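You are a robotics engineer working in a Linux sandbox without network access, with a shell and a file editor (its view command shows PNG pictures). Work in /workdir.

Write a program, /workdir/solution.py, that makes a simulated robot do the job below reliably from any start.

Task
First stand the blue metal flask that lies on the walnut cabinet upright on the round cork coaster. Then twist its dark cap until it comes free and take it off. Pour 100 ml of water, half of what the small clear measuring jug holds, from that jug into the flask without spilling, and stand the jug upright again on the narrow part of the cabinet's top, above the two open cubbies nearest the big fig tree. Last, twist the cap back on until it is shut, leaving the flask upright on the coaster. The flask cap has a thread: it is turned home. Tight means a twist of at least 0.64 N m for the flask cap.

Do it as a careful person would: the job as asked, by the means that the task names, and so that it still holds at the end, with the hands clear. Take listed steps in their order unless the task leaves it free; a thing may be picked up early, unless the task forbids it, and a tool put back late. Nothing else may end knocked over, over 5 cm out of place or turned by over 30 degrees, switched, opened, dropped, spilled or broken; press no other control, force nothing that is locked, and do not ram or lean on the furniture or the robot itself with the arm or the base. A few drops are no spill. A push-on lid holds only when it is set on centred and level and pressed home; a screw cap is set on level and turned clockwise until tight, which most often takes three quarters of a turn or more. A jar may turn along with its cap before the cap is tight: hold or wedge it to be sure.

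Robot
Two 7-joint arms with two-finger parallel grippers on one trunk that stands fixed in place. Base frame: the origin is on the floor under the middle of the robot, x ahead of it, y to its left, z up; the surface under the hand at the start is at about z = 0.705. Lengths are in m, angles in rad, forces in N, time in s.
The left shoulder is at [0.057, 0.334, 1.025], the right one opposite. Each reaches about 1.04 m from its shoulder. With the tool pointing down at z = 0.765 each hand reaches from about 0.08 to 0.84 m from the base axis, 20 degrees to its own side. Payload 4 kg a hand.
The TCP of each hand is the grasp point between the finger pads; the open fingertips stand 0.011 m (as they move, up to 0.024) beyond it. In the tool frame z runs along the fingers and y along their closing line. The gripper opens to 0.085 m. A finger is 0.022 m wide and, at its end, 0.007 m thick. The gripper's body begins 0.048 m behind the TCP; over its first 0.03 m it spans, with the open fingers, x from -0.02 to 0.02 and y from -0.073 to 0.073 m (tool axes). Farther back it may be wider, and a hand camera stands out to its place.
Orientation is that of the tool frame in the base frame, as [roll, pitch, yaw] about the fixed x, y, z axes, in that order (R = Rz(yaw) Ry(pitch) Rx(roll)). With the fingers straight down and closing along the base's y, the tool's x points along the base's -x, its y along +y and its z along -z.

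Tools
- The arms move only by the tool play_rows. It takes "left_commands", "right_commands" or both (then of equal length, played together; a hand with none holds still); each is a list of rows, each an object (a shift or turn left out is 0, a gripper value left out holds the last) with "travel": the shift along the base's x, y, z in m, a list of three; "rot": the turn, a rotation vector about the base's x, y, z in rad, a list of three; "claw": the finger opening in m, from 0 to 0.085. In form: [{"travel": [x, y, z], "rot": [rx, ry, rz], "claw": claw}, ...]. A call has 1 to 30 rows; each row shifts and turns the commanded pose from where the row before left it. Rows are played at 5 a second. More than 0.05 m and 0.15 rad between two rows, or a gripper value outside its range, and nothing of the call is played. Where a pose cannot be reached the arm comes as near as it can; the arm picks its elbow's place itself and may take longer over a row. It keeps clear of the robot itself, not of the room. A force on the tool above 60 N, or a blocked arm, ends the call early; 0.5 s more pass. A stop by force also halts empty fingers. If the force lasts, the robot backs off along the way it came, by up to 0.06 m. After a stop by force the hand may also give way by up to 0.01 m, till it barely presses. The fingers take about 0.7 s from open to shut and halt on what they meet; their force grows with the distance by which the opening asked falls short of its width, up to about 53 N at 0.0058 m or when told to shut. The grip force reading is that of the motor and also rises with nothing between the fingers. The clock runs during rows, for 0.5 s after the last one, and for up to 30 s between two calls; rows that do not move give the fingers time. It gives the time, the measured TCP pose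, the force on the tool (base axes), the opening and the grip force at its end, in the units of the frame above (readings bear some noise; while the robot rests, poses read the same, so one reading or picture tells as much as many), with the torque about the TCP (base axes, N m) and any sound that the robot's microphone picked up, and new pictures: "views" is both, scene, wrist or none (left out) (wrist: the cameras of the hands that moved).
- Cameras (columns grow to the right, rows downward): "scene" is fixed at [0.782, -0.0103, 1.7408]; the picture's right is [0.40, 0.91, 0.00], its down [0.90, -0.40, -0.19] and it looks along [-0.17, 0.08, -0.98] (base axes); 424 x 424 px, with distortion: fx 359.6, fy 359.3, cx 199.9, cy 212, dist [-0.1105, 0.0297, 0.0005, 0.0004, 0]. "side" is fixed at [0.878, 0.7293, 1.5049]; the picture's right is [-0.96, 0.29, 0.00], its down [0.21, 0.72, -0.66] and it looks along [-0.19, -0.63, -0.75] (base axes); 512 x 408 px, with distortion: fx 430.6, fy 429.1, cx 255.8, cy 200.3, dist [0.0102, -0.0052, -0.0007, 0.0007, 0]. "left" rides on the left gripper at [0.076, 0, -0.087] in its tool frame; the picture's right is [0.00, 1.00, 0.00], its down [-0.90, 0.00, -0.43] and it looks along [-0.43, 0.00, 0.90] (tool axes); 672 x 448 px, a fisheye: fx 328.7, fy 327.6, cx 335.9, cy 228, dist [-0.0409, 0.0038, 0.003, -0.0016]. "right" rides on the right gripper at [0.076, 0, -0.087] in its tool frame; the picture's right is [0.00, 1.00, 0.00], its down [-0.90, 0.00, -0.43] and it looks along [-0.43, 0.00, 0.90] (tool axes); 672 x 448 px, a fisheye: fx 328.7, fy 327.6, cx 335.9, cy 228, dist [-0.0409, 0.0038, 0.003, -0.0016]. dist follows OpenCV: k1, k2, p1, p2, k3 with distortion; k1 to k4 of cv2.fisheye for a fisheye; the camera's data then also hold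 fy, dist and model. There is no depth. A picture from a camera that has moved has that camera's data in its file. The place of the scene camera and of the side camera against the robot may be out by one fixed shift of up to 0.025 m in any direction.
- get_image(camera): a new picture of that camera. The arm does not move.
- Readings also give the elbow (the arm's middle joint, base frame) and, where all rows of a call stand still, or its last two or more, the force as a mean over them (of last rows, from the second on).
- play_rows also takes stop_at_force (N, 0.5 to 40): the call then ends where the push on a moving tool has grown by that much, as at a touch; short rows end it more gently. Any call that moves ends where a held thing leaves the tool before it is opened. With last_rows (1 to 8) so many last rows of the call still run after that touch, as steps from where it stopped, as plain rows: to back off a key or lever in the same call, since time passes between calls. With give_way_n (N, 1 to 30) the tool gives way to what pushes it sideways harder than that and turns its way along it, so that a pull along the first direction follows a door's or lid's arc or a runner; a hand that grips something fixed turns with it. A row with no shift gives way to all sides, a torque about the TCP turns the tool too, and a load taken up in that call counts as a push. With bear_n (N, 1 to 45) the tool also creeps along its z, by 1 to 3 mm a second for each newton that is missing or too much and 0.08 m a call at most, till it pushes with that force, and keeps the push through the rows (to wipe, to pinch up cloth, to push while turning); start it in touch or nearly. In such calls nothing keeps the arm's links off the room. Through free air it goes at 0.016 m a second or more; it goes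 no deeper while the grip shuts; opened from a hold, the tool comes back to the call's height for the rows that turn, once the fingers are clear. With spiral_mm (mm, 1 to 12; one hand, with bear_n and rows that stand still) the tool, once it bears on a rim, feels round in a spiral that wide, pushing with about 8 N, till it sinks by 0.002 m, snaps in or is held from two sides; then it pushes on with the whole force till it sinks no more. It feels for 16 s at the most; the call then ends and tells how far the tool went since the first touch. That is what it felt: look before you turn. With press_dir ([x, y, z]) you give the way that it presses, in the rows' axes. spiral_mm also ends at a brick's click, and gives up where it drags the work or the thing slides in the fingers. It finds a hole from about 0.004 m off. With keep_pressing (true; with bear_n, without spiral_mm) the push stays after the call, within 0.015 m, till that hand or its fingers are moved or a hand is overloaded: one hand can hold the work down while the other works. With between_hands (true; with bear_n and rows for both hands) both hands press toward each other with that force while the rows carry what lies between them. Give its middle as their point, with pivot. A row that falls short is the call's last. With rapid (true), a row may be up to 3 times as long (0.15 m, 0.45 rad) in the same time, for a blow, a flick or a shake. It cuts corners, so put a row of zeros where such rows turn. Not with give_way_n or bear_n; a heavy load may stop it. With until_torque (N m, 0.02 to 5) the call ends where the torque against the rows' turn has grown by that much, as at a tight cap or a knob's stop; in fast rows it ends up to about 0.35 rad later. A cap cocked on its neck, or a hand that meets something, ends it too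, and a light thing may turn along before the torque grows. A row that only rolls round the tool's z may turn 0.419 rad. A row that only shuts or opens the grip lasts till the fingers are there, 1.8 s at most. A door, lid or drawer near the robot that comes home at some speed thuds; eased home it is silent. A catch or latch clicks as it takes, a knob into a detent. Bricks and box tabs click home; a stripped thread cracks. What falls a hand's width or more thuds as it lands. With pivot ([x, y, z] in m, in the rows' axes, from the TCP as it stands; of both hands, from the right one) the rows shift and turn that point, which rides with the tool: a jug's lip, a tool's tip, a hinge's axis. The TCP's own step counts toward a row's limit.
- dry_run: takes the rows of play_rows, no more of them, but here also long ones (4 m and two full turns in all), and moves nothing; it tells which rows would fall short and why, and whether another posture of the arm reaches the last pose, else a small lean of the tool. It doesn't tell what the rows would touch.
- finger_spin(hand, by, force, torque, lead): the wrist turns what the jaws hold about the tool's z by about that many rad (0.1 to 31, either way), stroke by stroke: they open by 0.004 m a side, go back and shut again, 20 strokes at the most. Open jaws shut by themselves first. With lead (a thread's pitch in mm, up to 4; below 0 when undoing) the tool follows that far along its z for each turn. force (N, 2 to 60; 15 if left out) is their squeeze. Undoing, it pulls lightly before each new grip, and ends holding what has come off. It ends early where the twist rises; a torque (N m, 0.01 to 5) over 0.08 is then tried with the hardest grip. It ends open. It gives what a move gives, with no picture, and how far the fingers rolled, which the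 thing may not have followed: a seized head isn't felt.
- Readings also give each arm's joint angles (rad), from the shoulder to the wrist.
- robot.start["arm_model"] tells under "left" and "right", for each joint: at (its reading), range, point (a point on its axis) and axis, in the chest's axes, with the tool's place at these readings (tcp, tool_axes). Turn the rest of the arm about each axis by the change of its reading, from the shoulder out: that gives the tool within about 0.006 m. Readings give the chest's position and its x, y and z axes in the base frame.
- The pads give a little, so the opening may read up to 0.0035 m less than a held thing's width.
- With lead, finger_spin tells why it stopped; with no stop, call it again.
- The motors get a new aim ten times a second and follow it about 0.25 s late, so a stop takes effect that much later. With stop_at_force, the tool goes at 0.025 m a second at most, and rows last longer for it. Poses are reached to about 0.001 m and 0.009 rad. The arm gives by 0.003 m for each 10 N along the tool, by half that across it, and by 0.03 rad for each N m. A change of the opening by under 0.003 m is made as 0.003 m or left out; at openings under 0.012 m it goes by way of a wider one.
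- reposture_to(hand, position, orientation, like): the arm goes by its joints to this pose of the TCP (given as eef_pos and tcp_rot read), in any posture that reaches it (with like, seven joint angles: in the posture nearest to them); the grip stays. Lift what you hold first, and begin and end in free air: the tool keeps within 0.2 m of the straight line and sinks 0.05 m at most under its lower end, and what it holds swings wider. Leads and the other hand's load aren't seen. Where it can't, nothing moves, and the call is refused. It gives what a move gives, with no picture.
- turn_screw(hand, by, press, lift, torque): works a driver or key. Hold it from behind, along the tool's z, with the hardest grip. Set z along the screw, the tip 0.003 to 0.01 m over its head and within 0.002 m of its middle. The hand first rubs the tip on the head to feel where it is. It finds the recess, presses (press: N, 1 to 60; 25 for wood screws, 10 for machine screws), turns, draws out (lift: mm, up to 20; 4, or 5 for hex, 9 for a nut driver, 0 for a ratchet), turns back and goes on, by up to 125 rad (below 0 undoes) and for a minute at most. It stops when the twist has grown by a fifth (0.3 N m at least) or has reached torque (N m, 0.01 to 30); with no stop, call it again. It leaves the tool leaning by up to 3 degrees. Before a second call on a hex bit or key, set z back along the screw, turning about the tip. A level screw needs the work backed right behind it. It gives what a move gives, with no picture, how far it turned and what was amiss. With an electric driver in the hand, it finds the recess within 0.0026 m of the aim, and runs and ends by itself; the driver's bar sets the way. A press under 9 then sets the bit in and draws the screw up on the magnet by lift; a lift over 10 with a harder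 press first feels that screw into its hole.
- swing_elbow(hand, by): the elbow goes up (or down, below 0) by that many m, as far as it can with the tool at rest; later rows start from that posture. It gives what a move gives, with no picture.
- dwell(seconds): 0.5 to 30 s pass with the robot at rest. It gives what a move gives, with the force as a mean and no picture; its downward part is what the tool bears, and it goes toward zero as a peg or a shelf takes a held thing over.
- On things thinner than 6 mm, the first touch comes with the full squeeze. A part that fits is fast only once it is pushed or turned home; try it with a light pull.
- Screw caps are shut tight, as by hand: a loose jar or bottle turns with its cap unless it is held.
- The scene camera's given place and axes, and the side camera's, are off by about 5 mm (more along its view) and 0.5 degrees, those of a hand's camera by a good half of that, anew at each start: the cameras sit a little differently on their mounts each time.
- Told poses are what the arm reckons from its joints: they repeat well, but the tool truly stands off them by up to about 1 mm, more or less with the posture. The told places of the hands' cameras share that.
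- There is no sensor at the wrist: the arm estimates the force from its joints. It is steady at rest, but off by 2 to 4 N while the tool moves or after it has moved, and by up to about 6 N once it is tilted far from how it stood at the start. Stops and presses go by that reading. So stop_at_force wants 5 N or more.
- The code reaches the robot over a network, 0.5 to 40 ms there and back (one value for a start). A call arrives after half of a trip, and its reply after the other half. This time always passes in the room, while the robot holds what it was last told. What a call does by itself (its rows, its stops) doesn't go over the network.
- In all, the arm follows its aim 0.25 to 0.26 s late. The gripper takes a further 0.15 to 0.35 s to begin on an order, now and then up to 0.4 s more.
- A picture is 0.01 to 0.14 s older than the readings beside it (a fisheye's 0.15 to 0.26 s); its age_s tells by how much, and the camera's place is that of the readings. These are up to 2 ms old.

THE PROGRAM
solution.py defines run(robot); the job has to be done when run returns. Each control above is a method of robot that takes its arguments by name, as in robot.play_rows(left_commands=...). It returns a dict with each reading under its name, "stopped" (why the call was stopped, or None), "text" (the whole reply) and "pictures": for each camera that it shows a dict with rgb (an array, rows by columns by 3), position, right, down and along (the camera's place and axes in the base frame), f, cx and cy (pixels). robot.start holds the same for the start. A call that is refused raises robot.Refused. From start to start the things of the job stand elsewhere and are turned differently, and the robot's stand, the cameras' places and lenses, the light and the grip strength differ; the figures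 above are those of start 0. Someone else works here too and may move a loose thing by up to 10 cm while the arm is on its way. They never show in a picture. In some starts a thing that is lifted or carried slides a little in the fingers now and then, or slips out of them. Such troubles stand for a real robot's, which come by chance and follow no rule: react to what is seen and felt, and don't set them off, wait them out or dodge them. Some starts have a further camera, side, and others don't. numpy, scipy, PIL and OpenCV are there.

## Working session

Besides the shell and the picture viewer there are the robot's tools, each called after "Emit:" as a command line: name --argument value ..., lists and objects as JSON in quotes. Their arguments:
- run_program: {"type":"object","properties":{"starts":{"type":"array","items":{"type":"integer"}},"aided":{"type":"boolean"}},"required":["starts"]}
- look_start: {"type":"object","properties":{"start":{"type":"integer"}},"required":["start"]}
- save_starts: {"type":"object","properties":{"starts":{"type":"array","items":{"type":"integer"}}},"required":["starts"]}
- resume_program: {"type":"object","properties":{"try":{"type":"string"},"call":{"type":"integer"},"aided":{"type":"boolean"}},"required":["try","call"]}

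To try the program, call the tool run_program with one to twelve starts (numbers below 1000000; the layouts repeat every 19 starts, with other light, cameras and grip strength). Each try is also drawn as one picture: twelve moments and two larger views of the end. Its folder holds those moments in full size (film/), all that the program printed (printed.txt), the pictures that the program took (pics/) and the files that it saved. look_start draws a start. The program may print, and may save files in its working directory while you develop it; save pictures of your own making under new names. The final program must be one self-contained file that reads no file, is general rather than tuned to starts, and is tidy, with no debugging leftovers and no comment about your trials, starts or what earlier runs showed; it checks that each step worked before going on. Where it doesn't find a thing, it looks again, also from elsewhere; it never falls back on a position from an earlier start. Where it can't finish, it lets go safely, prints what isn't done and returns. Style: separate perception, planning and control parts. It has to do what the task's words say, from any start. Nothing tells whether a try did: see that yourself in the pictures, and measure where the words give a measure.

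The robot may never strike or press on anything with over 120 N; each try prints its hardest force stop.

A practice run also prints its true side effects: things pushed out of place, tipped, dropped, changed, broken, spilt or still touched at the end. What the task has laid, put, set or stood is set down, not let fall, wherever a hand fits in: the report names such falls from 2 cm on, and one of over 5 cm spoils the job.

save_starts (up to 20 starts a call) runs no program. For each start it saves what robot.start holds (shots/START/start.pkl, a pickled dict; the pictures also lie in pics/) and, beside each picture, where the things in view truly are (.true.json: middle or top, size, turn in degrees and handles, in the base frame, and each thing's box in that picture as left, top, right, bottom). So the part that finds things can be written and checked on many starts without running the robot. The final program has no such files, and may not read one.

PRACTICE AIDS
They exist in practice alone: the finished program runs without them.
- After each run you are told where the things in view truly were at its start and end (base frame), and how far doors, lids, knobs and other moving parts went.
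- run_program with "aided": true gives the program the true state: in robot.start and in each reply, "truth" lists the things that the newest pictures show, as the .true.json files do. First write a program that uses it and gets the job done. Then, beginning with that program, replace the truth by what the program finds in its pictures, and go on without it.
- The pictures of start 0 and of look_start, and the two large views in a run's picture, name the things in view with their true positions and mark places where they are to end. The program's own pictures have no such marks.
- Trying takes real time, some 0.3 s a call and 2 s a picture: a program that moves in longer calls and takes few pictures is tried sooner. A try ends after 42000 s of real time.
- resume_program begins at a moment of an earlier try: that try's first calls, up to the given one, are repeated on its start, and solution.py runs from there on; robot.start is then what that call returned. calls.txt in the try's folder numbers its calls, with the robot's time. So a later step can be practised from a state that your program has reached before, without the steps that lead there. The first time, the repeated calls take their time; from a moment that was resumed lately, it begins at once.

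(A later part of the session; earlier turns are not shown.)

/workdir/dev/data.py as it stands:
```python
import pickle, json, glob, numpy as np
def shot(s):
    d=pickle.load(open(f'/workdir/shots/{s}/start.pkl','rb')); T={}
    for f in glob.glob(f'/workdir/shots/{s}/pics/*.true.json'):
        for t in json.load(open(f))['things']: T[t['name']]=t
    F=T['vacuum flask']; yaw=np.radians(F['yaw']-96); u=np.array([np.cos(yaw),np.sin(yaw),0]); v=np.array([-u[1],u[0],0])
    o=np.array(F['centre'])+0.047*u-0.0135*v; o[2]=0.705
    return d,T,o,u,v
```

```bash
cd /workdir && cat src/30_plan.py && cat /tmp/study.py
```

```text
# ----------------------------------------------------------------------------------------------
# Planning: kinematics, clearance and the choice of postures
# ----------------------------------------------------------------------------------------------

class Chain:
    """Kinematics of one arm, on stacks of postures."""

    SWIVELS = rad([0, -25, 25, -50, 50, -75, 75])

    def __init__(self, start, hand):
        model = start["arm_model"][hand]
        axes, origin = np.array(start["chest axes"], float).T, np.array(start["chest position"], float)
        self.at = np.array(model["at"])
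        self.low, self.high = np.array(model["range"]).T
        self.points = np.array(model["point"]) @ axes.T + origin
        self.axes = unit(np.array(model["axis"]) @ axes.T)
        tool_axes = Rotation.from_matrix(axes @ np.array(model["tool_axes"]).T).as_matrix()
        self.tool = pose(axes @ np.array(model["tcp"]) + origin, tool_axes)
        self.cross = np.array([np.cross(np.eye(3), a) for a in self.axes])
        tool, points, straight = (x[0] for x in self.forward(np.zeros((1, 7))))
        self.straight_tool, self.signs = tool[:3, :3], np.sign(straight[::2, 2])
        self.shoulder = np.array([*points[0, :2], points[1, 2]])
        self.upper, self.fore, self.wrist = np.diff([*points[1::2, 2], tool[2, 3]])

    def forward(self, q):
        """Tool poses, and a point on and the direction of each joint's axis."""
        angles, n = q - self.at, len(q)
        R, t = np.tile(np.eye(3), (n, 1, 1)), np.zeros((n, 3))
        points, axes = np.empty((n, 7, 3)), np.empty((n, 7, 3))
        for i, K in enumerate(self.cross):
            points[:, i], axes[:, i] = R @ self.points[i] + t, R @ self.axes[i]
            a = angles[:, i, None, None]
            R = R @ (np.eye(3) + np.sin(a) * K + (1 - np.cos(a)) * (K @ K))
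            t = points[:, i] - R @ self.points[i]
        T = np.tile(np.eye(4), (n, 1, 1))
        T[:, :3, :3], T[:, :3, 3] = R, t
        return T @ self.tool, points, axes

    def solve(self, q, goals, rounds=3):
        """Least joint motion toward the goals, as the robot makes it; also the miss and the joints' places."""
        for k in range(rounds + 1):
            T, points, axes = self.forward(q)
            E = goals[..., :3, :3] @ np.swapaxes(T[:, :3, :3], 1, 2)
            spin = 0.5 * np.stack([E[:, 2, 1] - E[:, 1, 2], E[:, 0, 2] - E[:, 2, 0], E[:, 1, 0] - E[:, 0, 1]], 1)
            error = np.concatenate([goals[..., :3, 3] - T[:, :3, 3], 0.3 * spin], 1)
            if k == rounds:
                return q, np.linalg.norm(error, axis=1) + (np.trace(E, axis1=1, axis2=2) < 1), points
            Jt = np.concatenate([np.cross(axes, T[:, None, :3, 3] - points), 0.3 * axes], 2)
            step = (Jt @ np.linalg.solve(np.swapaxes(Jt, 1, 2) @ Jt + 2e-5 * np.eye(6), error[..., None]))[..., 0]
            step *= np.minimum(1, 0.4 / np.maximum(np.abs(step).max(1, keepdims=True), 1e-9))
            q = np.clip(q + step, self.low, self.high)

    def stretch(self, T):
        """Distance from the shoulder to the wrist."""
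        return np.linalg.norm(T[..., :3, 3] - self.wrist * T[..., :3, 2] - self.shoulder, axis=-1)

    def postures(self, T):
        """Postures that reach a pose: several places of the elbow, with either set of the wrist."""
        line = T[:3, 3] - self.wrist * T[:3, 2] - self.shoulder
        span = np.clip(np.linalg.norm(line), 0.15, self.upper + self.fore - 1e-3)
        line = unit(line)
        side = unit(np.cross(UP, line))
        along = (self.upper ** 2 - self.fore ** 2 + span ** 2) / (2 * span)
        found = []
        for swivel in self.SWIVELS:
            out = np.cos(swivel) * np.cross(line, side) + np.sin(swivel) * side
            elbow = along * line + np.sqrt(self.upper ** 2 - along ** 2) * out
            a1, q2 = bearing(elbow), np.arccos(elbow[2] / self.upper)
            R = turn(z=a1) @ turn(y=q2)
            fore = R.T @ unit(span * line - elbow)
            a3, q4 = bearing(fore), np.arccos(np.clip(fore[2], -1, 1))
            M = (R @ turn(z=a3) @ turn(y=q4)).T @ T[:3, :3] @ self.straight_tool.T
            for flip in (1, -1):
                a5, a7 = bearing(flip * M[:2, 2]), np.arctan2(flip * M[2, 1], -flip * M[2, 0])
                q1, q3, q5, q7 = self.signs * [a1, a3, a5, a7]
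                found.append([q1, q2, q3, q4, q5, flip * np.arccos(np.clip(M[2, 2], -1, 1)), q7])
        q, miss, _ = self.solve(np.clip(found, self.low, self.high), T, 5)
        return q[miss < 1e-3]

    def slack(self, q):
        """Angle left to the nearest joint stop."""
        return np.minimum(q - self.low, self.high - q).min(-1)


def balls(centres, radius):
    centres = np.atleast_2d(np.asarray(centres, float))
    return np.column_stack([centres, np.broadcast_to(radius, len(centres))])


def moved_balls(T, shape):
    return balls(apply(T, shape[:, :3]), shape[:, 3])


def hand_shape(opening):
    """Balls that cover the hand, in the tool frame."""
    y = opening / 2
    paired = [(0, y + 0.004, 0.003, 0.012), (0, y + 0.010, -0.025, 0.016), (0, 0.7 * y + 0.027, -0.050, 0.019),
              (0, 0.3 * y + 0.035, -0.085, 0.019), (0.050, 0.024, -0.153, 0.029)]
    single = [(0, 0, -0.075, 0.026), (0, 0, -0.125, 0.040), (0, 0, -0.165, 0.040), (0, 0, -0.21, 0.040),
              (0, 0, -0.26, 0.042), (0.079, 0, -0.100, 0.023), (-0.042, 0, -0.105, 0.025)]
    return np.array(single + [(x, s * y, z, r) for x, y, z, r in paired for s in (1, -1)])


def arm_balls(joints):
    """Centres and radii of balls along the upper arm and the forearm."""
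    shoulder, elbow, wrist = (joints[..., i, None, :] for i in (1, 3, 5))
    f, g = np.linspace(0.2, 1, 6)[:, None], np.linspace(0.2, 1, 5)[:, None]
    centres = np.concatenate([shoulder + f * (elbow - shoulder), elbow + g * (wrist - elbow)], -2)
    return centres, np.array([0.055] * 5 + [0.068] + [0.05] * 4 + [0.06])


def flask_shape():
    return balls([(0, 0, z) for z in np.linspace(0.02, FLASK_H - 0.02, 7)], 0.039)


def cap_shape():
    return balls(np.concatenate([ring(0.02, z, around(6)) for z in (0.012, CAP_H - 0.012)]), 0.016)


def jug_shape():
    wall = [ring(jug_radius(z) - 0.010, z, around(12)) for z in np.linspace(0.011, JUG_H - 0.008, 6)]
    handle = [(HANDLE_X, 0, z) for z in (0.04, 0.065, 0.09, 0.115)] + [(-0.078, 0, 0.127), (0.060, 0, 0.136)]
    return balls(np.concatenate(wall + [handle]), 0.012)


def flask_posts(foot, capped=True):
    """Obstacles that stand on the top are posts: x, y, radius and the height of their upper end."""
    x, y, z = foot
    if capped:
        return np.array([(x, y, FLASK_R, z + FLASK_H)])
    return np.array([(x, y, FLASK_R, z + SHOULDER_H), (x, y, NECK_R, z + MOUTH_H)])


def jug_posts(jug):
    parts = [(0.0, JUG_RIM_R, JUG_H), (0.045, 0.027, JUG_H), (-0.07, 0.013, 0.137), (-0.089, 0.014, 0.137)]
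    return np.array([(*apply(jug, (x, 0, 0))[:2], r, TOP_Z + h) for x, r, h in parts])


def lying_posts(flask):
    return np.array([(*apply(flask, (0, 0, z))[:2], 0.036, TOP_Z + 2 * FLASK_R) for z in np.linspace(0.02, 0.2, 7)])


class Room:
    """What a moving arm has to stay clear of: the wall, the top, posts on it and the other arm."""

    def __init__(self, cabinet, posts=(), bodies=None):
        self.cabinet = cabinet
        self.posts = np.concatenate([cabinet.clutter, *posts])
        self.bodies = bodies

    def clearance(self, centres, radii, above_top=True):
        """Least gap of each set of balls (..., n, 3)."""
        free = self.cabinet.wall - (centres - self.cabinet.origin) @ self.cabinet.back
        if above_top:
            free = np.minimum(free, centres[..., 2] - TOP_Z)
        for x, y, radius, top in self.posts:
            out, over = np.hypot(centres[..., 0] - x, centres[..., 1] - y) - radius, centres[..., 2] - top
            free = np.minimum(free, np.where((out > 0) & (over > 0), np.hypot(out, over), np.maximum(out, over)))
        if self.bodies is not None:
            c = self.bodies[:, :3]
            squares = (centres ** 2).sum(-1)[..., None] - 2 * centres @ c.T + (c ** 2).sum(-1)
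            free = np.minimum(free, (np.sqrt(np.maximum(squares, 0)) - self.bodies[:, 3]).min(-1))
        return (free - radii).min(-1)


class Leg:
    """A stretch of tool poses, with the balls that ride on the tool and the room they move in.

    The hand is checked against hand_room, which leaves out the thing that it is about to take.
    """

    def __init__(self, keys, room, opening, load=None, hand_room=None):
        self.keys, self.room, self.hand_room = list(keys), room, hand_room or room
        self.shape, self.load = hand_shape(opening), load

    def poses(self):
        return densify(self.keys, 0.035, 0.16)

    def tool_clearance(self, poses):
        free = self.hand_room.clearance(apply(poses, self.shape[:, :3]), self.shape[:, 3]).min()
        if self.load is not None:
            free = min(free, self.room.clearance(apply(poses, self.load[:, :3]), self.load[:, 3], False).min())
        return free


class Route:
    """Legs that one arm goes through without a change of posture, and how well it can."""

    MIN_GAP, GOOD_GAP, MIN_SLACK, GOOD_SLACK = 0.008, 0.04, 0.06, 0.3

    def __init__(self, legs, cost=0.0, **details):
        self.legs, self.cost = legs, cost
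        self.__dict__.update(details)
        self.first = self.last = self.score = None

    def rate(self, chain, starts=None, near=None):
        """Picks the best first posture, out of the given ones or of all; False if none gets through."""
        if any(chain.stretch(np.array(leg.keys)).max() > chain.upper + chain.fore - 0.002 for leg in self.legs):
            return False
        tool_gap, paths = self.GOOD_GAP, []
        for leg in self.legs:
            paths.append(leg.poses())
            tool_gap = min(tool_gap, leg.tool_clearance(paths[-1]))
            if tool_gap < self.MIN_GAP:
                return False
        first = q = chain.postures(paths[0][0]) if starts is None else np.atleast_2d(starts)
        free, slack, effort = np.full(len(q), self.GOOD_GAP), np.full(len(q), self.GOOD_SLACK), np.zeros(len(q))
        for leg, path in zip(self.legs, paths):
            for T in path:
                if not len(q):
                    return False
                new, miss, joints = chain.solve(q, T)
                jump = np.abs(new - q).max(1)
                free = np.minimum(free, leg.room.clearance(*arm_balls(joints)) - 0.01)
                slack, effort = np.minimum(slack, chain.slack(new)), effort + jump
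                good = (miss < 1.5e-3) & (jump < 0.7) & (free > self.MIN_GAP) & (slack > self.MIN_SLACK)
                first, q, free, slack, effort = (x[good] for x in (first, new, free, slack, effort))
        if not len(q):
            return False
        score = (tool_gap + free) / self.GOOD_GAP + slack / self.GOOD_SLACK - 0.05 * effort
        if near is not None:
            score -= 0.05 * np.abs(first - near).sum(1)
        best = np.argmax(score)
        self.first, self.last, self.score = first[best], q[best], score[best] - self.cost
        return True


def best_routes(chain, routes, starts=None, near=None, enough=6):
    """The first few routes that can be gone, best first; the routes come in order of preference."""
    good = list(itertools.islice((r for r in routes if r.rate(chain, starts, near)), enough))
    return sorted(good, key=lambda r: -r.score)


import sys,time; sys.path.insert(0,'/workdir/dev')
for f in ('00_head','10_geometry','30_plan'): exec(open(f'/workdir/src/{f}.py').read())
from data import shot
class Cab: pass
def world(s):
    d,T,o,u,v=shot(s); c=Cab(); c.origin=o; c.back=u; c.left=v; c.wall=0.187
    c.clutter=np.array([(*(o+0.01*u-0.6*v)[:2],0.11,0.76),(*(o-0.03*u-0.88*v)[:2],0.22,1.15)])
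    C=np.array(T['coaster']['centre']); C[2]=0.711
    t=T['measuring jug']; y=rad(t['yaw']+180); J=pose(np.array([*t['centre'][:2],TOP_Z])+0.0145*level(y),turn(z=y))
    return d,c,C,J
def side(s,p): return pose((HANDLE_X,0,0.085),facing(s*np.pi/2,rad(p)))
def behind(p): return pose((HANDLE_X,0,0.10),facing(0,rad(p)))
def rim(g,s,p): return pose(R=turn(z=rad(g)))@pose((0.0565,0,0.132),turn(y=rad(5))@facing(s*np.pi/2,rad(p)))
def tilted(lip,psi,th):
    R=turn(z=psi)@turn(y=th); return pose(lip-R@JUG_LIP,R)
GR={'side+':[side(1,p) for p in (15,30)],'side-':[side(-1,p) for p in (15,30)],'behind':[behind(p) for p in (5,30,55)],'rim':[rim(g,s,p) for g in (-150,-120,-90,-60,60,90,120,150) for s in (1,-1) for p in (50,65)]}
if __name__=='__main__':
  for s in range(19):
    d,c,C,J=world(s); t0=time.time(); line='%2d '%s
    for h in HANDS:
        ch=Chain(d,h); line+=' | '+h[0]
        for name,gs in GR.items():
            pick=[];pour=[]
            for G in gs:
                room=Room(c,[flask_posts(C)]); T=J@G
                pre=shifted(T,0.06*UP) if name=='rim' else backed(T,0.06)
                pick.append(Route([Leg([pre,T,shifted(T,0.04*UP)],room,0.04)]).rate(ch))
                n=0
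                for psi in rad(np.arange(-180,180,30)):
                    M=C+UP*MOUTH_H; dd=level(psi)
                    keys=[tilted(M+UP*0.04-dd*0.075,psi,0),tilted(M+UP*0.035-dd*0.04,psi,rad(45)),tilted(M+UP*0.02-dd*0.007,psi,rad(62)),tilted(M+UP*0.018-dd*0.007,psi,rad(80))]
                    n+=Route([Leg([k@G for k in keys],Room(c,[]),0.01,moved_balls(inverse(G),jug_shape()),Room(c,[flask_posts(C,False)]))]).rate(ch)
                pour.append(n)
            line+=' %s %d/%d/%d'%(name,sum(pick),max(pour),max([n*p for n,p in zip(pour,pick)]))
    print(line,'%.0fs'%(time.time()-t0),flush=True)
```

```bash
cd /workdir && cat dev/cam.py dev/data.py dev/lib0.py && ls dev runs shots | head -80
```

```text
import numpy as np, json, cv2
def load(path):
    d=json.load(open(path[:-4]+'.json'))
    for k in ('position','right','down','along','dist'): d[k]=np.array(d[k],float)
    d['rgb']=cv2.imread(path)[...,::-1].copy()
    return d
def project(c,P):
    P=np.asarray(P,float); d=P-c['position']
    x=d@c['right']; y=d@c['down']; z=d@c['along']; k=c['dist']
    if c['model']=='fisheye':
        r=np.hypot(x,y); th=np.arctan2(r,z); t2=th*th
        s=th*(1+t2*(k[0]+t2*(k[1]+t2*(k[2]+t2*k[3]))))/np.maximum(r,1e-12)
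        u,v=x*s,y*s
    else:
        a,b=x/z,y/z; r2=a*a+b*b; g=1+r2*(k[0]+r2*(k[1]+r2*k[4]))
        u=a*g+2*k[2]*a*b+k[3]*(r2+2*a*a); v=b*g+k[2]*(r2+2*b*b)+2*k[3]*a*b
    return np.stack([c['cx']+c['f']*u,c['cy']+c['fy']*v],-1)
def ray(c,uv):
    uv=np.asarray(uv,float); u=(uv[...,0]-c['cx'])/c['f']; v=(uv[...,1]-c['cy'])/c['fy']; k=c['dist']
    if c['model']=='fisheye':
        rd=np.hypot(u,v); th=rd.copy()
        for _ in range(12):
            t2=th*th; th=rd/(1+t2*(k[0]+t2*(k[1]+t2*(k[2]+t2*k[3]))))
        s=np.sin(th)/np.maximum(rd,1e-12); d=np.stack([u*s,v*s,np.cos(th)],-1)
    else:
        a,b=u.copy(),v.copy()
        for _ in range(12):
            r2=a*a+b*b; g=1+r2*(k[0]+r2*(k[1]+r2*k[4]))
            a,b=(u-2*k[2]*a*b-k[3]*(r2+2*a*a))/g,(v-k[2]*(r2+2*b*b)-2*k[3]*a*b)/g
        d=np.stack([a,b,np.ones_like(a)],-1); d/=np.linalg.norm(d,axis=-1,keepdims=True)
    return d@np.array([c['right'],c['down'],c['along']])
def hit(c,uv,p0,n):
    r=ray(c,uv); t=((np.asarray(p0)-c['position'])@n)/(r@n); return c['position']+r*t[...,None]
def ortho(c,o,ex,ey,w,h,res):
    """picture of the plane o + a*ex + b*ey, a in w, b in h (top row = h[1])"""
    a=np.arange(w[0],w[1],res); b=np.arange(h[1],h[0],-res)
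    P=np.asarray(o)+a[None,:,None]*np.asarray(ex)+b[:,None,None]*np.asarray(ey)
    uv=project(c,P).astype(np.float32)
    return cv2.remap(c['rgb'],uv[...,0],uv[...,1],cv2.INTER_CUBIC)
def gridded(im,w,h,res,step=0.01,gain=2.0):
    im=np.clip(im.astype(float)*gain,0,255).astype(np.uint8)[...,::-1].copy()
    for a in np.arange(np.ceil(w[0]/step)*step,w[1],step):
        x=int(round((a-w[0])/res)); cv2.line(im,(x,0),(x,8),(0,255,255)); cv2.putText(im,'%d'%round(a*1000),(x-10,20),0,0.35,(0,255,255))
        for b in np.arange(np.ceil(h[0]/step)*step,h[1],step):
            y=int(round((h[1]-b)/res)); cv2.circle(im,(x,y),1,(0,255,255),-1)
    for b in np.arange(np.ceil(h[0]/step)*step,h[1],step):
        y=int(round((h[1]-b)/res)); cv2.putText(im,'%d'%round(b*1000),(2,y+3),0,0.35,(0,255,255))
    return im
import pickle, json, glob, numpy as np
def shot(s):
    d=pickle.load(open(f'/workdir/shots/{s}/start.pkl','rb')); T={}
    for f in glob.glob(f'/workdir/shots/{s}/pics/*.true.json'):
        for t in json.load(open(f))['things']: T[t['name']]=t
    F=T['vacuum flask']; yaw=np.radians(F['yaw']-96); u=np.array([np.cos(yaw),np.sin(yaw),0]); v=np.array([-u[1],u[0],0])
    o=np.array(F['centre'])+0.047*u-0.0135*v; o[2]=0.705
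    return d,T,o,u,v
import numpy as np, pickle, time
from scipy.spatial.transform import Rotation as Rot
np.set_printoptions(precision=4, suppress=True, linewidth=160)
def unit(v): v=np.asarray(v,float); return v/np.linalg.norm(v)
def rv(v): return Rot.from_rotvec(v).as_matrix()
def frame(yaw, pitch, roll=0.0):
    """tool z at azimuth yaw, pitched down by pitch; roll 0: camera on top"""
    z=np.array([np.cos(yaw)*np.cos(pitch), np.sin(yaw)*np.cos(pitch), -np.sin(pitch)])
    y=np.array([np.sin(yaw), -np.cos(yaw), 0.0])
    x=np.cross(y,z)
    return np.column_stack([x,y,z])@rv([0,0,roll])
class B:
    def __init__(s, robot):
        s.r=robot; s.last=robot.start; s.n=0
        s.truth={t['name']:t for t in robot.start.get('truth',[])} if isinstance(robot.start.get('truth'),list) else {}
    def up(s, rep):
        s.last=rep
        tr=rep.get('truth')
        if isinstance(tr,list):
            for t in tr: s.truth[t['name']]=t
        return rep
    def pose(s,h):
        return np.array(s.last[h+'_eef_pos']), Rot.from_euler('xyz',s.last[h+'_tcp_rot']).as_matrix()
    def rows(s,h,p,R,step=0.04,astep=0.14):
        p0,R0=s.pose(h)
        p=p0 if p is None else np.asarray(p,float); R=R0 if R is None else R
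        w=Rot.from_matrix(R@R0.T).as_rotvec(); d=p-p0
        n=max(1,int(np.ceil(max(np.linalg.norm(d)/step, np.linalg.norm(w)/astep))))
        return [dict(travel=(d/n).tolist(), rot=(w/n).tolist()) for _ in range(n)]
    def move(s,h,p,R,step=0.04,astep=0.14,**kw):
        rows=s.rows(h,p,R,step,astep)
        for i in range(0,len(rows),30):
            rep=s.up(s.r.play_rows(**{h+'_commands':rows[i:i+30]},**kw))
            if rep['stopped']: print('STOP',h,rep['stopped']); break
        return rep
    def grip(s,h,w,n=1,**kw):
        return s.up(s.r.play_rows(**{h+'_commands':[dict(claw=w)]*n},**kw))
    def repost(s,h,p,R,like=None):
        kw={} if like is None else dict(like=list(map(float,like)))
        return s.up(s.r.reposture_to(hand=h,position=list(map(float,p)),orientation=Rot.from_matrix(R).as_euler('xyz').tolist(),**kw))
    def pic(s,c):
        rep=s.r.get_image(camera=c)
        tr=rep.get('truth')
        if isinstance(tr,list):
            for t in tr: s.truth[t['name']]=t
        return rep['pictures'][c]
    def show(s,h,tag=''):
        l=s.last; print(tag,'t',l['time_s'],h,l[h+'_eef_pos'],l[h+'_tcp_rot'],'F',l[h+'_force'],'M',l[h+'_moment'],'open',l[h+'_opening'],l[h+'_grip_force'],'q',l[h+'_joint angles'],l['stopped'])
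dev:
cam.py
data.py
e1.py
e2.py
e3.py
e4.py
e5.py
ex.py
kin.py
lib0.py

runs:
002_start0
003_start0
004_start0
005_start0
006_start0
007_start0
008_start0
009_start0
010_start0

shots:
0
1
10
11
12
13
14
15
16
17
18
19
2
3
4
5
6
7
8
9
```

```bash
cd /workdir && cat tile.py crop.py lst.py && python3 tile.py v/a.png 2 1.3 shots/0/pics/000_scene.png shots/0/pics/000_side.png shots/0/pics/000_left.png shots/0/pics/000_right.png && ls shots/*/pics | head -30; for s in $(seq 0 19); do echo -n "$s:"; ls shots/$s/pics | grep -c side.png; done | tr '\n' ' '
```

```text
import sys, cv2, numpy as np
# tile.py out ncol scale files...
out=sys.argv[1]; ncol=int(sys.argv[2]); sc=float(sys.argv[3]); ims=[]
for f in sys.argv[4:]:
    im=cv2.imread(f); im=(255*(im/255.)**0.7).astype(np.uint8); im=cv2.resize(im,None,fx=sc,fy=sc,interpolation=cv2.INTER_AREA if sc<1 else cv2.INTER_CUBIC)
    p=f.split('/'); cv2.putText(im,(p[1] if len(p)>2 else '')+' '+p[-1][:-4],(5,14),0,0.45,(0,255,255),1); ims.append(im)
H=max(i.shape[0] for i in ims);W=max(i.shape[1] for i in ims)
ims=[cv2.copyMakeBorder(i,0,H-i.shape[0],0,W-i.shape[1],0) for i in ims]
while len(ims)%ncol: ims.append(ims[0]*0)
cv2.imwrite(out,np.vstack([np.hstack(ims[i:i+ncol]) for i in range(0,len(ims),ncol)]))
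import sys, cv2, numpy as np
# crop.py out ncol scale x0 y0 x1 y1 files...
out=sys.argv[1]; ncol=int(sys.argv[2]); sc=float(sys.argv[3]); x0,y0,x1,y1=map(int,sys.argv[4:8]); ims=[]
for f in sys.argv[8:]:
    im=cv2.imread(f)[y0:y1,x0:x1]; im=(255*(im/255.)**0.7).astype(np.uint8); im=cv2.resize(im,None,fx=sc,fy=sc,interpolation=cv2.INTER_CUBIC)
    p=f.split('/'); cv2.putText(im,(p[1] if len(p)>2 else '')+' '+p[-1][:-4],(5,14),0,0.45,(0,255,255),1); ims.append(im)
while len(ims)%ncol: ims.append(ims[0]*0)
cv2.imwrite(out,np.vstack([np.hstack(ims[i:i+ncol]) for i in range(0,len(ims),ncol)]))
import pickle, json, glob, sys
import numpy as np
for s in map(int, sys.argv[1:]):
    d=pickle.load(open(f'shots/{s}/start.pkl','rb'))
    T={}
    for f in glob.glob(f'shots/{s}/pics/*.true.json'):
        for t in json.load(open(f))['things']: T[t['name']]=t
    print('==',s, list(d['pictures']), d['left_eef_pos'], d['right_eef_pos'], d['chest position'])
    for n,t in sorted(T.items()):
        print('   ',n, t.get('centre',t.get('top')), t['size'], t['yaw'], t.get('tilt'), t.get('handles',''))
shots/0/pics:
000_left.json
000_left.png
000_left.true.json
000_right.json
000_right.png
000_right.true.json
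000_scene.json
000_scene.png
000_scene.true.json
000_side.json
000_side.png
000_side.true.json

shots/1/pics:
000_left.json
000_left.png
000_left.true.json
000_right.json
000_right.png
000_right.true.json
000_scene.json
000_scene.png
000_scene.true.json
000_side.json
000_side.png
000_side.true.json

shots/10/pics:
000_left.json
0:1 1:1 2:1 3:1 4:1 5:1 6:1 7:1 8:1 9:1 10:1 11:1 12:1 13:1 14:1 15:1 16:1 17:1 18:1 19:1 
```

View /workdir/v/a.png

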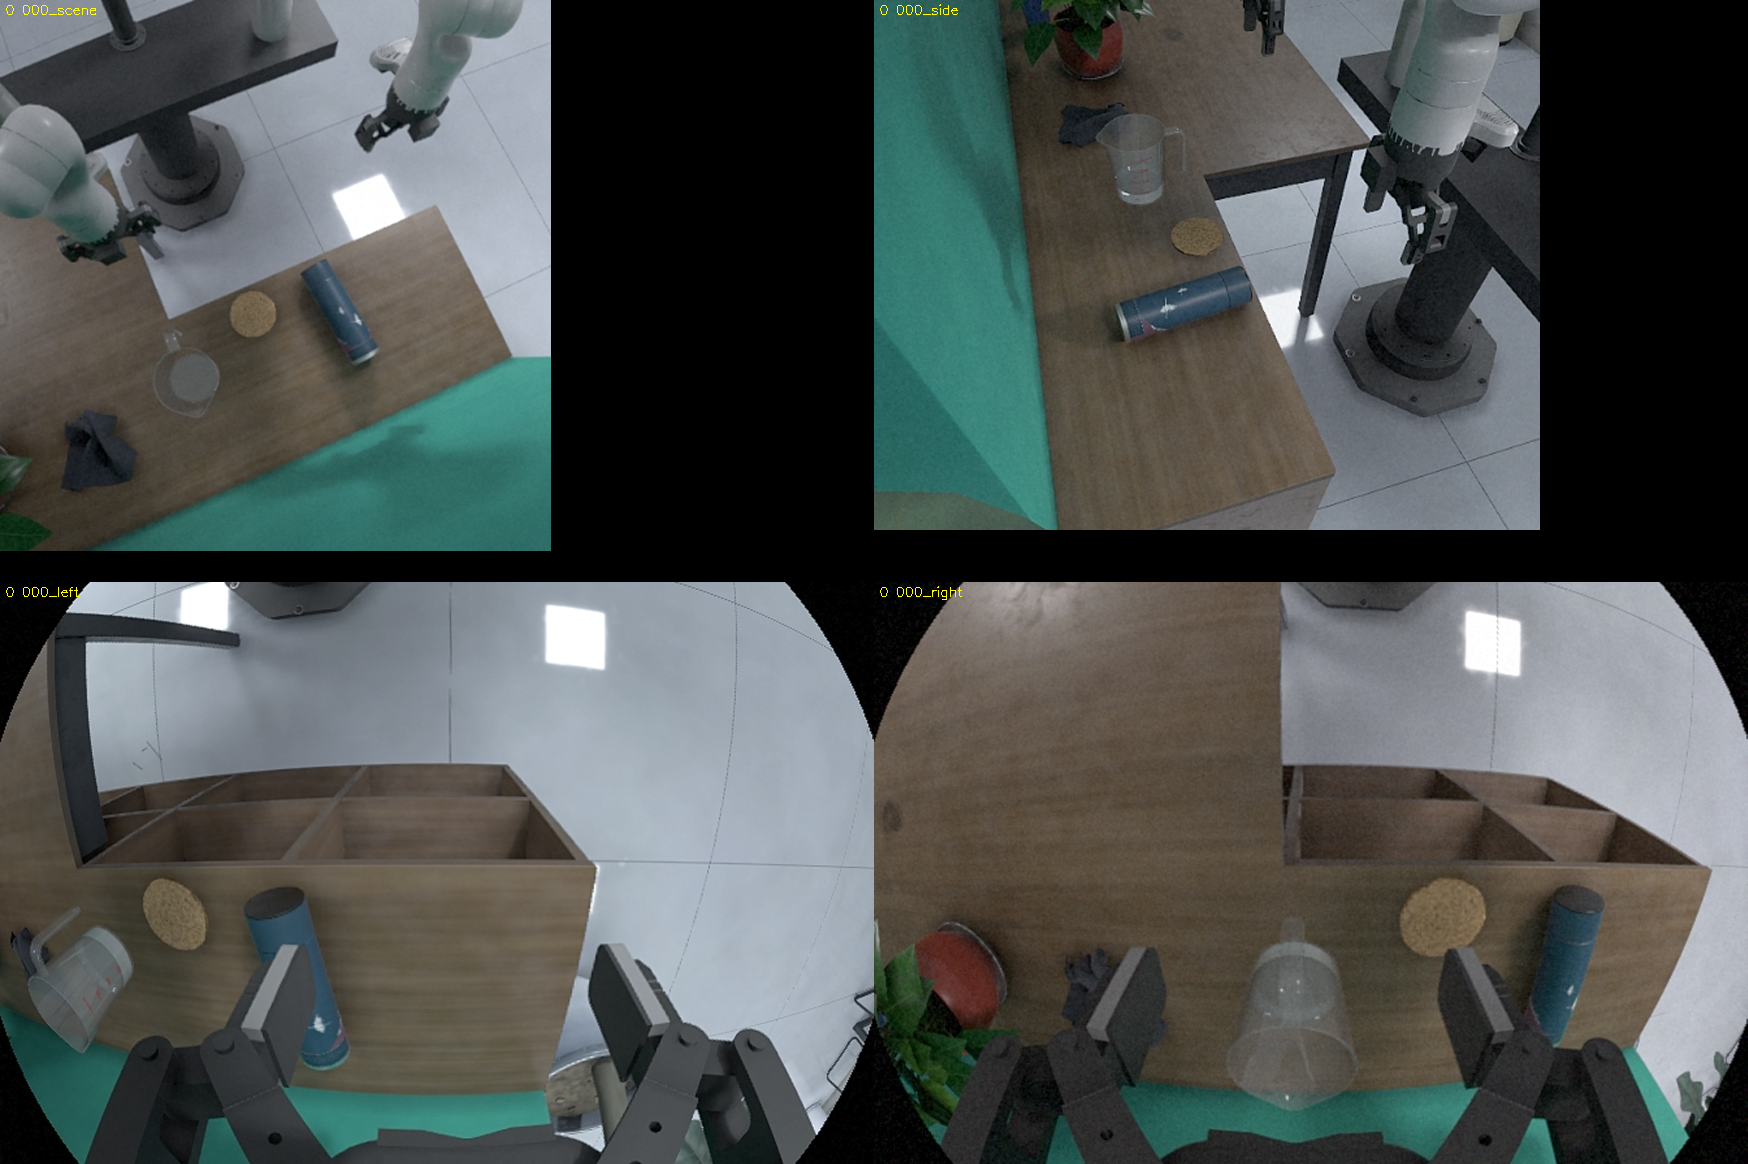

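```bash
cd /workdir && python3 tile.py v/a.png 5 0.85 $(for s in $(seq 0 19); do echo shots/$s/pics/000_scene.png; done) && python3 - <<'E'
import sys; sys.path.insert(0,'dev')
from data import *
for s in range(19):
    d,T,o,u,v=shot(s)
    C=np.array(T['coaster']['centre']); t=T['measuring jug']; y=np.radians(t['yaw']+180); J=np.array(t['centre'])+0.0145*np.array([np.cos(y),np.sin(y),0])
    F=np.array(T['vacuum flask']['centre'])
    print(s,'cab yaw %.0f'%np.degrees(np.arctan2(u[1],u[0])),'o',o[:2].round(3),'F',F[:2].round(3),'C',C[:2].round(3),'J',J[:2].round(3),'spout %.0f'%((t['yaw']+360)%360-180),'|CJ| %.3f'%np.linalg.norm((C-J)[:2]),'uvC',((C-o)@u).round(2),((C-o)@v).round(2),'uvJ',((J-o)@u).round(2),((J-o)@v).round(2), 'dR C %.2f J %.2f'%(np.linalg.norm(C[:2]-[0.057,-0.334]),np.linalg.norm(J[:2]-[0.057,-0.334])),'dL C %.2f J %.2f'%(np.linalg.norm(C[:2]-[0.057,0.334]),np.linalg.norm(J[:2]-[0.057,0.334])))
E
```

```text
0 cab yaw 0 o [0.81  0.168] F [0.763 0.182] C [0.683 0.012] J [ 0.757 -0.153] spout -1 |CJ| 0.181 uvC -0.13 -0.16 uvJ -0.05 -0.32 dR C 0.72 J 0.72 dL C 0.70 J 0.85
1 cab yaw 0 o [0.91  0.068] F [0.863 0.082] C [ 0.844 -0.075] J [ 0.808 -0.237] spout 163 |CJ| 0.166 uvC -0.07 -0.14 uvJ -0.1 -0.31 dR C 0.83 J 0.76 dL C 0.89 J 0.94
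2 cab yaw 0 o [0.91  0.119] F [0.863 0.132] C [ 0.775 -0.007] J [ 0.981 -0.086] spout -64 |CJ| 0.221 uvC -0.14 -0.13 uvJ 0.07 -0.2 dR C 0.79 J 0.96 dL C 0.79 J 1.02
3 cab yaw 0 o [0.81  0.068] F [0.763 0.082] C [ 0.699 -0.226] J [ 0.915 -0.118] spout -21 |CJ| 0.241 uvC -0.11 -0.29 uvJ 0.1 -0.19 dR C 0.65 J 0.88 dL C 0.85 J 0.97
4 cab yaw 0 o [0.86  0.119] F [0.813 0.132] C [ 0.798 -0.176] J [ 0.978 -0.108] spout -4 |CJ| 0.193 uvC -0.06 -0.29 uvJ 0.12 -0.23 dR C 0.76 J 0.95 dL C 0.90 J 1.02
5 cab yaw 0 o [0.86  0.168] F [0.813 0.182] C [0.864 0.033] J [ 0.799 -0.169] spout -105 |CJ| 0.212 uvC 0.0 -0.14 uvJ -0.06 -0.34 dR C 0.89 J 0.76 dL C 0.86 J 0.90
6 cab yaw 0 o [0.91  0.119] F [0.863 0.132] C [ 0.971 -0.07 ] J [ 0.813 -0.171] spout 91 |CJ| 0.187 uvC 0.06 -0.19 uvJ -0.1 -0.29 dR C 0.95 J 0.77 dL C 1.00 J 0.91
7 cab yaw 0 o [0.86  0.168] F [0.813 0.182] C [0.749 0.016] J [ 0.898 -0.163] spout -109 |CJ| 0.233 uvC -0.11 -0.15 uvJ 0.04 -0.33 dR C 0.78 J 0.86 dL C 0.76 J 0.98
8 cab yaw 0 o [0.81  0.168] F [0.763 0.182] C [ 0.742 -0.064] J [ 0.919 -0.134] spout -128 |CJ| 0.191 uvC -0.07 -0.23 uvJ 0.11 -0.3 dR C 0.74 J 0.88 dL C 0.79 J 0.98
9 cab yaw 0 o [0.86  0.068] F [0.813 0.082] C [ 0.916 -0.034] J [ 0.84  -0.183] spout -167 |CJ| 0.168 uvC 0.06 -0.1 uvJ -0.02 -0.25 dR C 0.91 J 0.80 dL C 0.93 J 0.94
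10 cab yaw 0 o [0.86  0.119] F [0.813 0.132] C [ 0.957 -0.002] J [ 0.878 -0.18 ] spout -159 |CJ| 0.195 uvC 0.1 -0.12 uvJ 0.02 -0.3 dR C 0.96 J 0.84 dL C 0.96 J 0.97
11 cab yaw 0 o [0.81  0.168] F [0.763 0.182] C [0.838 0.059] J [ 0.812 -0.083] spout 8 |CJ| 0.144 uvC 0.03 -0.11 uvJ 0.0 -0.25 dR C 0.87 J 0.80 dL C 0.83 J 0.86
12 cab yaw 45 o [0.559 0.728] F [0.516 0.704] C [0.676 0.695] J [0.615 0.508] spout -79 |CJ| 0.197 uvC 0.06 -0.11 uvJ -0.12 -0.2 dR C 1.20 J 1.01 dL C 0.72 J 0.58
13 cab yaw 0 o [0.86  0.068] F [0.813 0.082] C [ 0.78 -0.04] J [ 0.829 -0.198] spout 152 |CJ| 0.166 uvC -0.08 -0.11 uvJ -0.03 -0.27 dR C 0.78 J 0.78 dL C 0.81 J 0.94
14 cab yaw 0 o [0.86  0.119] F [0.813 0.132] C [0.748 0.   ] J [ 0.877 -0.15 ] spout 159 |CJ| 0.198 uvC -0.11 -0.12 uvJ 0.02 -0.27 dR C 0.77 J 0.84 dL C 0.77 J 0.95
15 cab yaw 0 o [0.86  0.119] F [0.813 0.132] C [ 0.724 -0.162] J [ 0.926 -0.187] spout 58 |CJ| 0.203 uvC -0.14 -0.28 uvJ 0.07 -0.31 dR C 0.69 J 0.88 dL C 0.83 J 1.01
16 cab yaw 0 o [0.86  0.068] F [0.813 0.082] C [ 0.738 -0.055] J [ 0.84  -0.227] spout 50 |CJ| 0.200 uvC -0.12 -0.12 uvJ -0.02 -0.3 dR C 0.74 J 0.79 dL C 0.78 J 0.96
17 cab yaw 0 o [0.81  0.168] F [0.763 0.182] C [0.821 0.05 ] J [ 0.87 -0.12] spout -1 |CJ| 0.177 uvC 0.01 -0.12 uvJ 0.06 -0.29 dR C 0.86 J 0.84 dL C 0.82 J 0.93
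18 cab yaw 0 o [0.86  0.068] F [0.813 0.082] C [ 0.757 -0.046] J [ 0.818 -0.252] spout 75 |CJ| 0.215 uvC -0.1 -0.11 uvJ -0.04 -0.32 dR C 0.76 J 0.77 dL C 0.80 J 0.96
```

View /workdir/v/a.png

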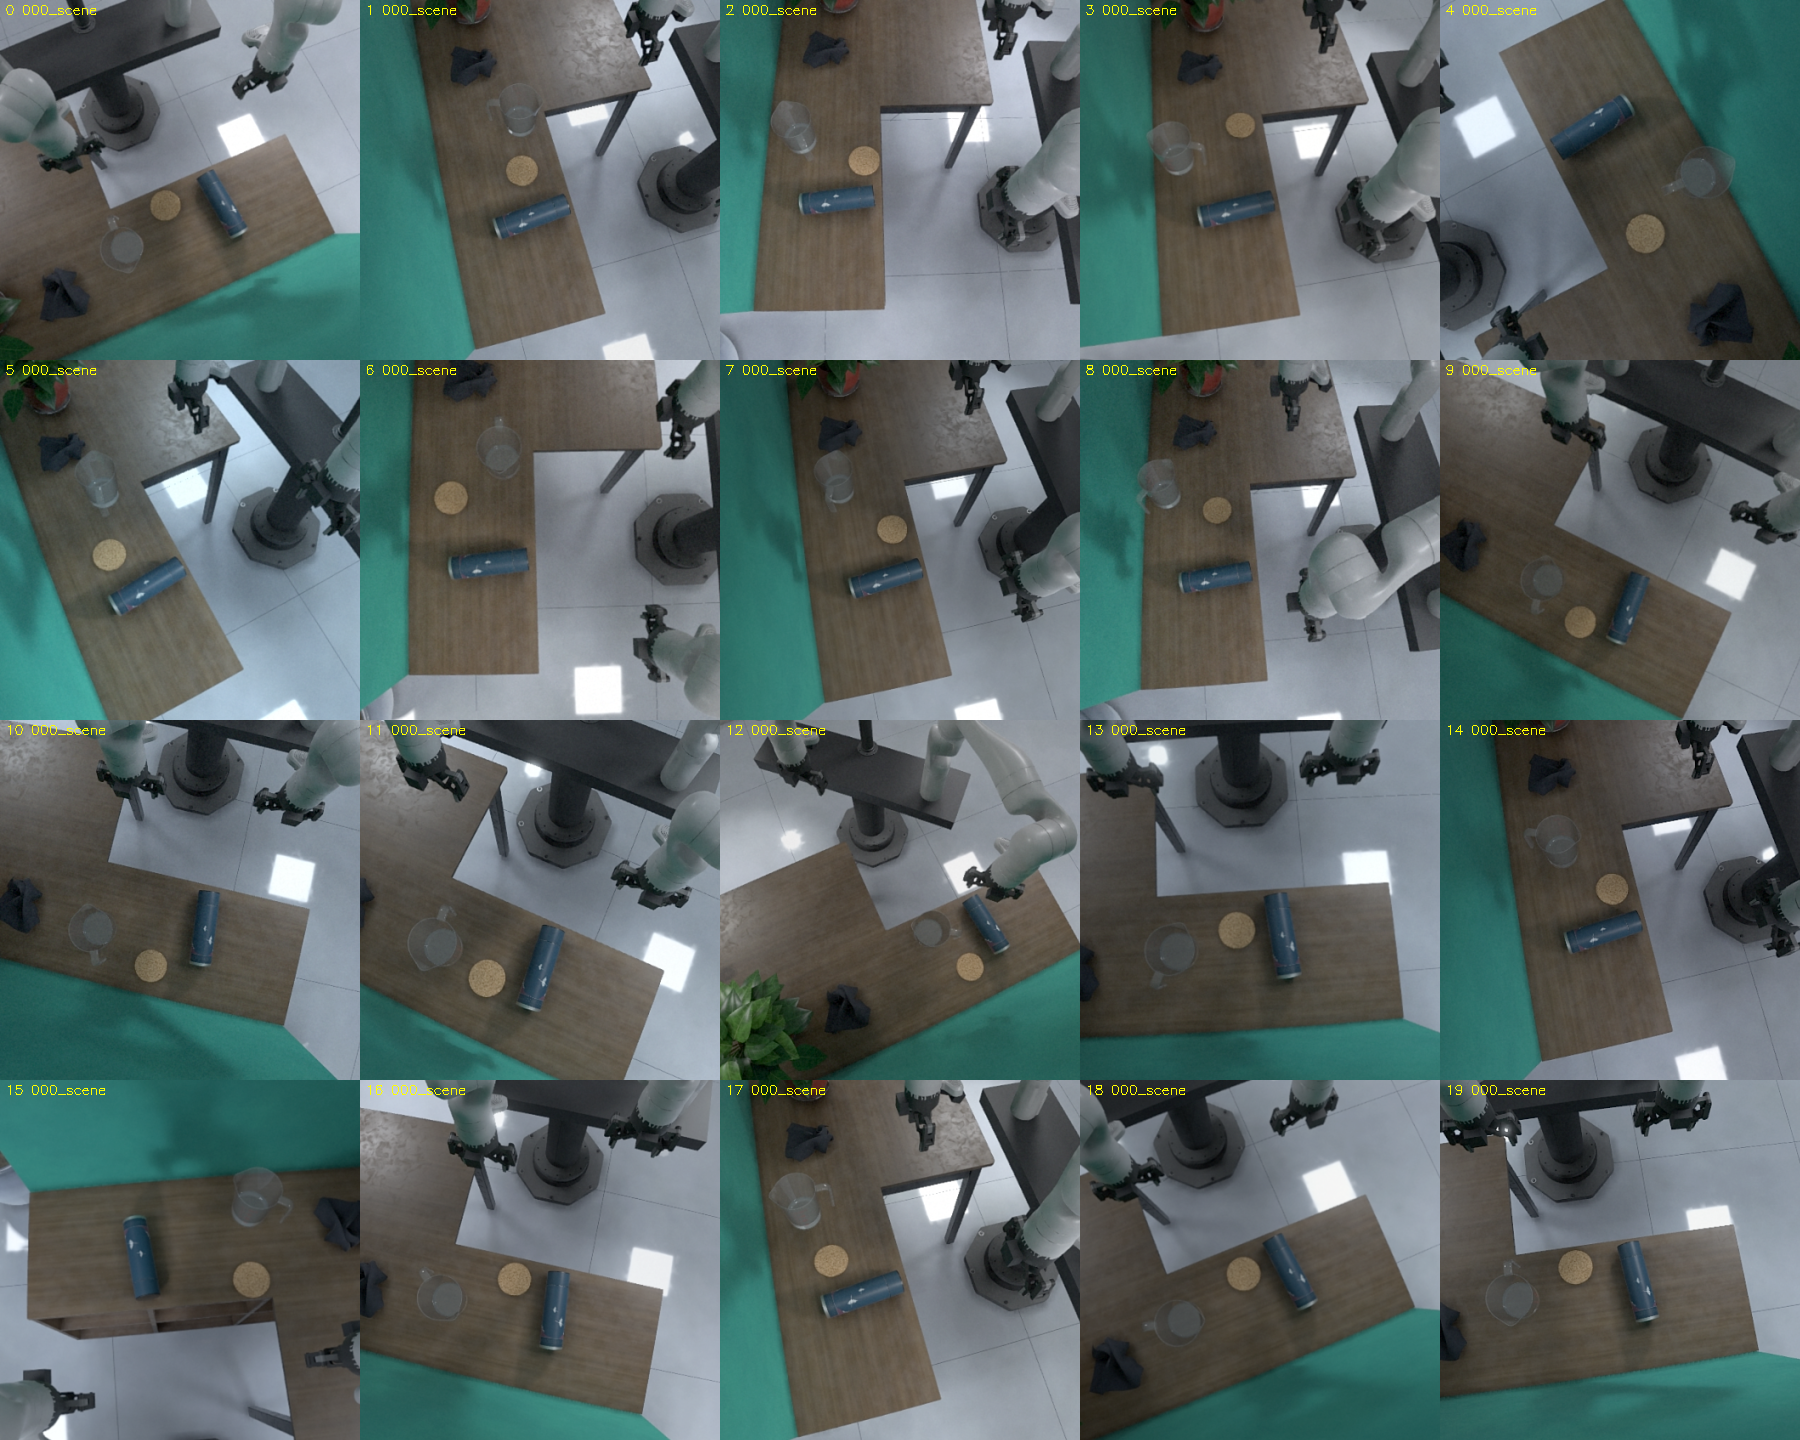

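```bash
cd /workdir && cat dev/e4.py && cat runs/009_start0/printed.txt | cut -c1-260 | head -80; ls runs/009_start0/pics runs/008_start0/pics | tr '\n' ' '
```

```text
def run(robot):
    b=B(robot); ch=chains(robot); h='right'
    M=np.array([0.680,0.011,0.914])
    G=(np.array([-0.095,0,0.085]),frame(D(90),D(20)))
    psi=D(-30); d=np.array([np.cos(psi),np.sin(psi),0]); s=np.array([-d[1],d[0],0])
    b.move('left',[0.75,0.17,0.875],frame(D(-105),D(0))); b.show('left')
    lip=M+UP*0.018+d*0.002-s*0.007
    b.move(h,*comp(jugpose(lip,psi,D(62)),G),step=0.015,astep=0.05); b.show(h); tr(b,'',JN); b.pic('left')
    for t in range(65,76,1):
        b.move(h,*comp(jugpose(lip,psi,D(t)),G),astep=0.02); tr(b,str(t),JN)
        if t>=67: b.pic('left')
    b.up(robot.dwell(seconds=3)); b.pic('left')
    b.move(h,*comp(jugpose(lip,psi,D(62)),G),step=0.015,astep=0.05); b.pic('left')
 t 170.7 left [0.7341, 0.2159, 0.9329] [2.651, -1.567, -1.171] F [2.4, 1.2, 4.6] M [0.31, -0.03, -0.24] open 0.0655 53.1 q [-0.297, 1.714, -1.616, 0.101, 0.105, 1.854, 1.714] None
 t 171.8 right [0.5648, 0.07, 1.0506] [-1.747, -0.457, -0.132] F [-3.0, 1.1, -3.9] M [0.09, -0.02, -0.04] open 0.0097 52.9 q [0.037, 0.707, -0.279, 1.812, 1.377, -1.031, -1.689] None
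  T  g jug [0.592, 0.06, 0.975] y153.0 t64;
  T 65 g jug [0.595, 0.058, 0.979] y153.0 t67;
  T 66 g jug [0.594, 0.058, 0.981] y153.0 t68;
  T 67 g jug [0.595, 0.056, 0.983] y152.0 t69;
  T 68 g jug [0.595, 0.06, 0.984] y157.0 t70;
  T 69 g jug [0.595, 0.059, 0.985] y157.0 t71;
  T 70 g jug [0.597, 0.059, 0.988] y157.0 t72;
  T 71 g jug [0.597, 0.058, 0.989] y158.0 t73;
  T 72 g jug [0.597, 0.059, 0.991] y159.0 t74;
  T 73 g jug [0.599, 0.058, 0.992] y159.0 t75;
  T 74 g jug [0.599, 0.057, 0.994] y159.0 t76;
  T 75 g jug [0.601, 0.057, 0.994] y161.0 t77;
runs/008_start0/pics: 107_right.json 107_right.png 114_right.json 114_right.png 117_right.json 117_right.png 119_right.json 119_right.png 122_right.json 122_right.png 127_right.json 127_right.png 132_right.json 132_right.png 133_left.json 133_left.png 149_left.json 149_left.png 150_right.json 150_right.png 156_left.json 156_left.png 157_right.json 157_right.png 162_left.json 162_left.png 163_right.json 163_right.png 169_left.json 169_left.png 170_right.json 170_right.png 175_left.json 175_left.png 176_right.json 176_right.png 187_right.json 187_right.png 188_left.json 188_left.png  runs/009_start0/pics: 135_left.json 135_left.png 139_left.json 139_left.png 141_left.json 141_left.png 143_left.json 143_left.png 145_left.json 145_left.png 148_left.json 148_left.png 150_left.json 150_left.png 152_left.json 152_left.png 154_left.json 154_left.png 156_left.json 156_left.png 158_left.json 158_left.png 160_left.json 160_left.png 
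```

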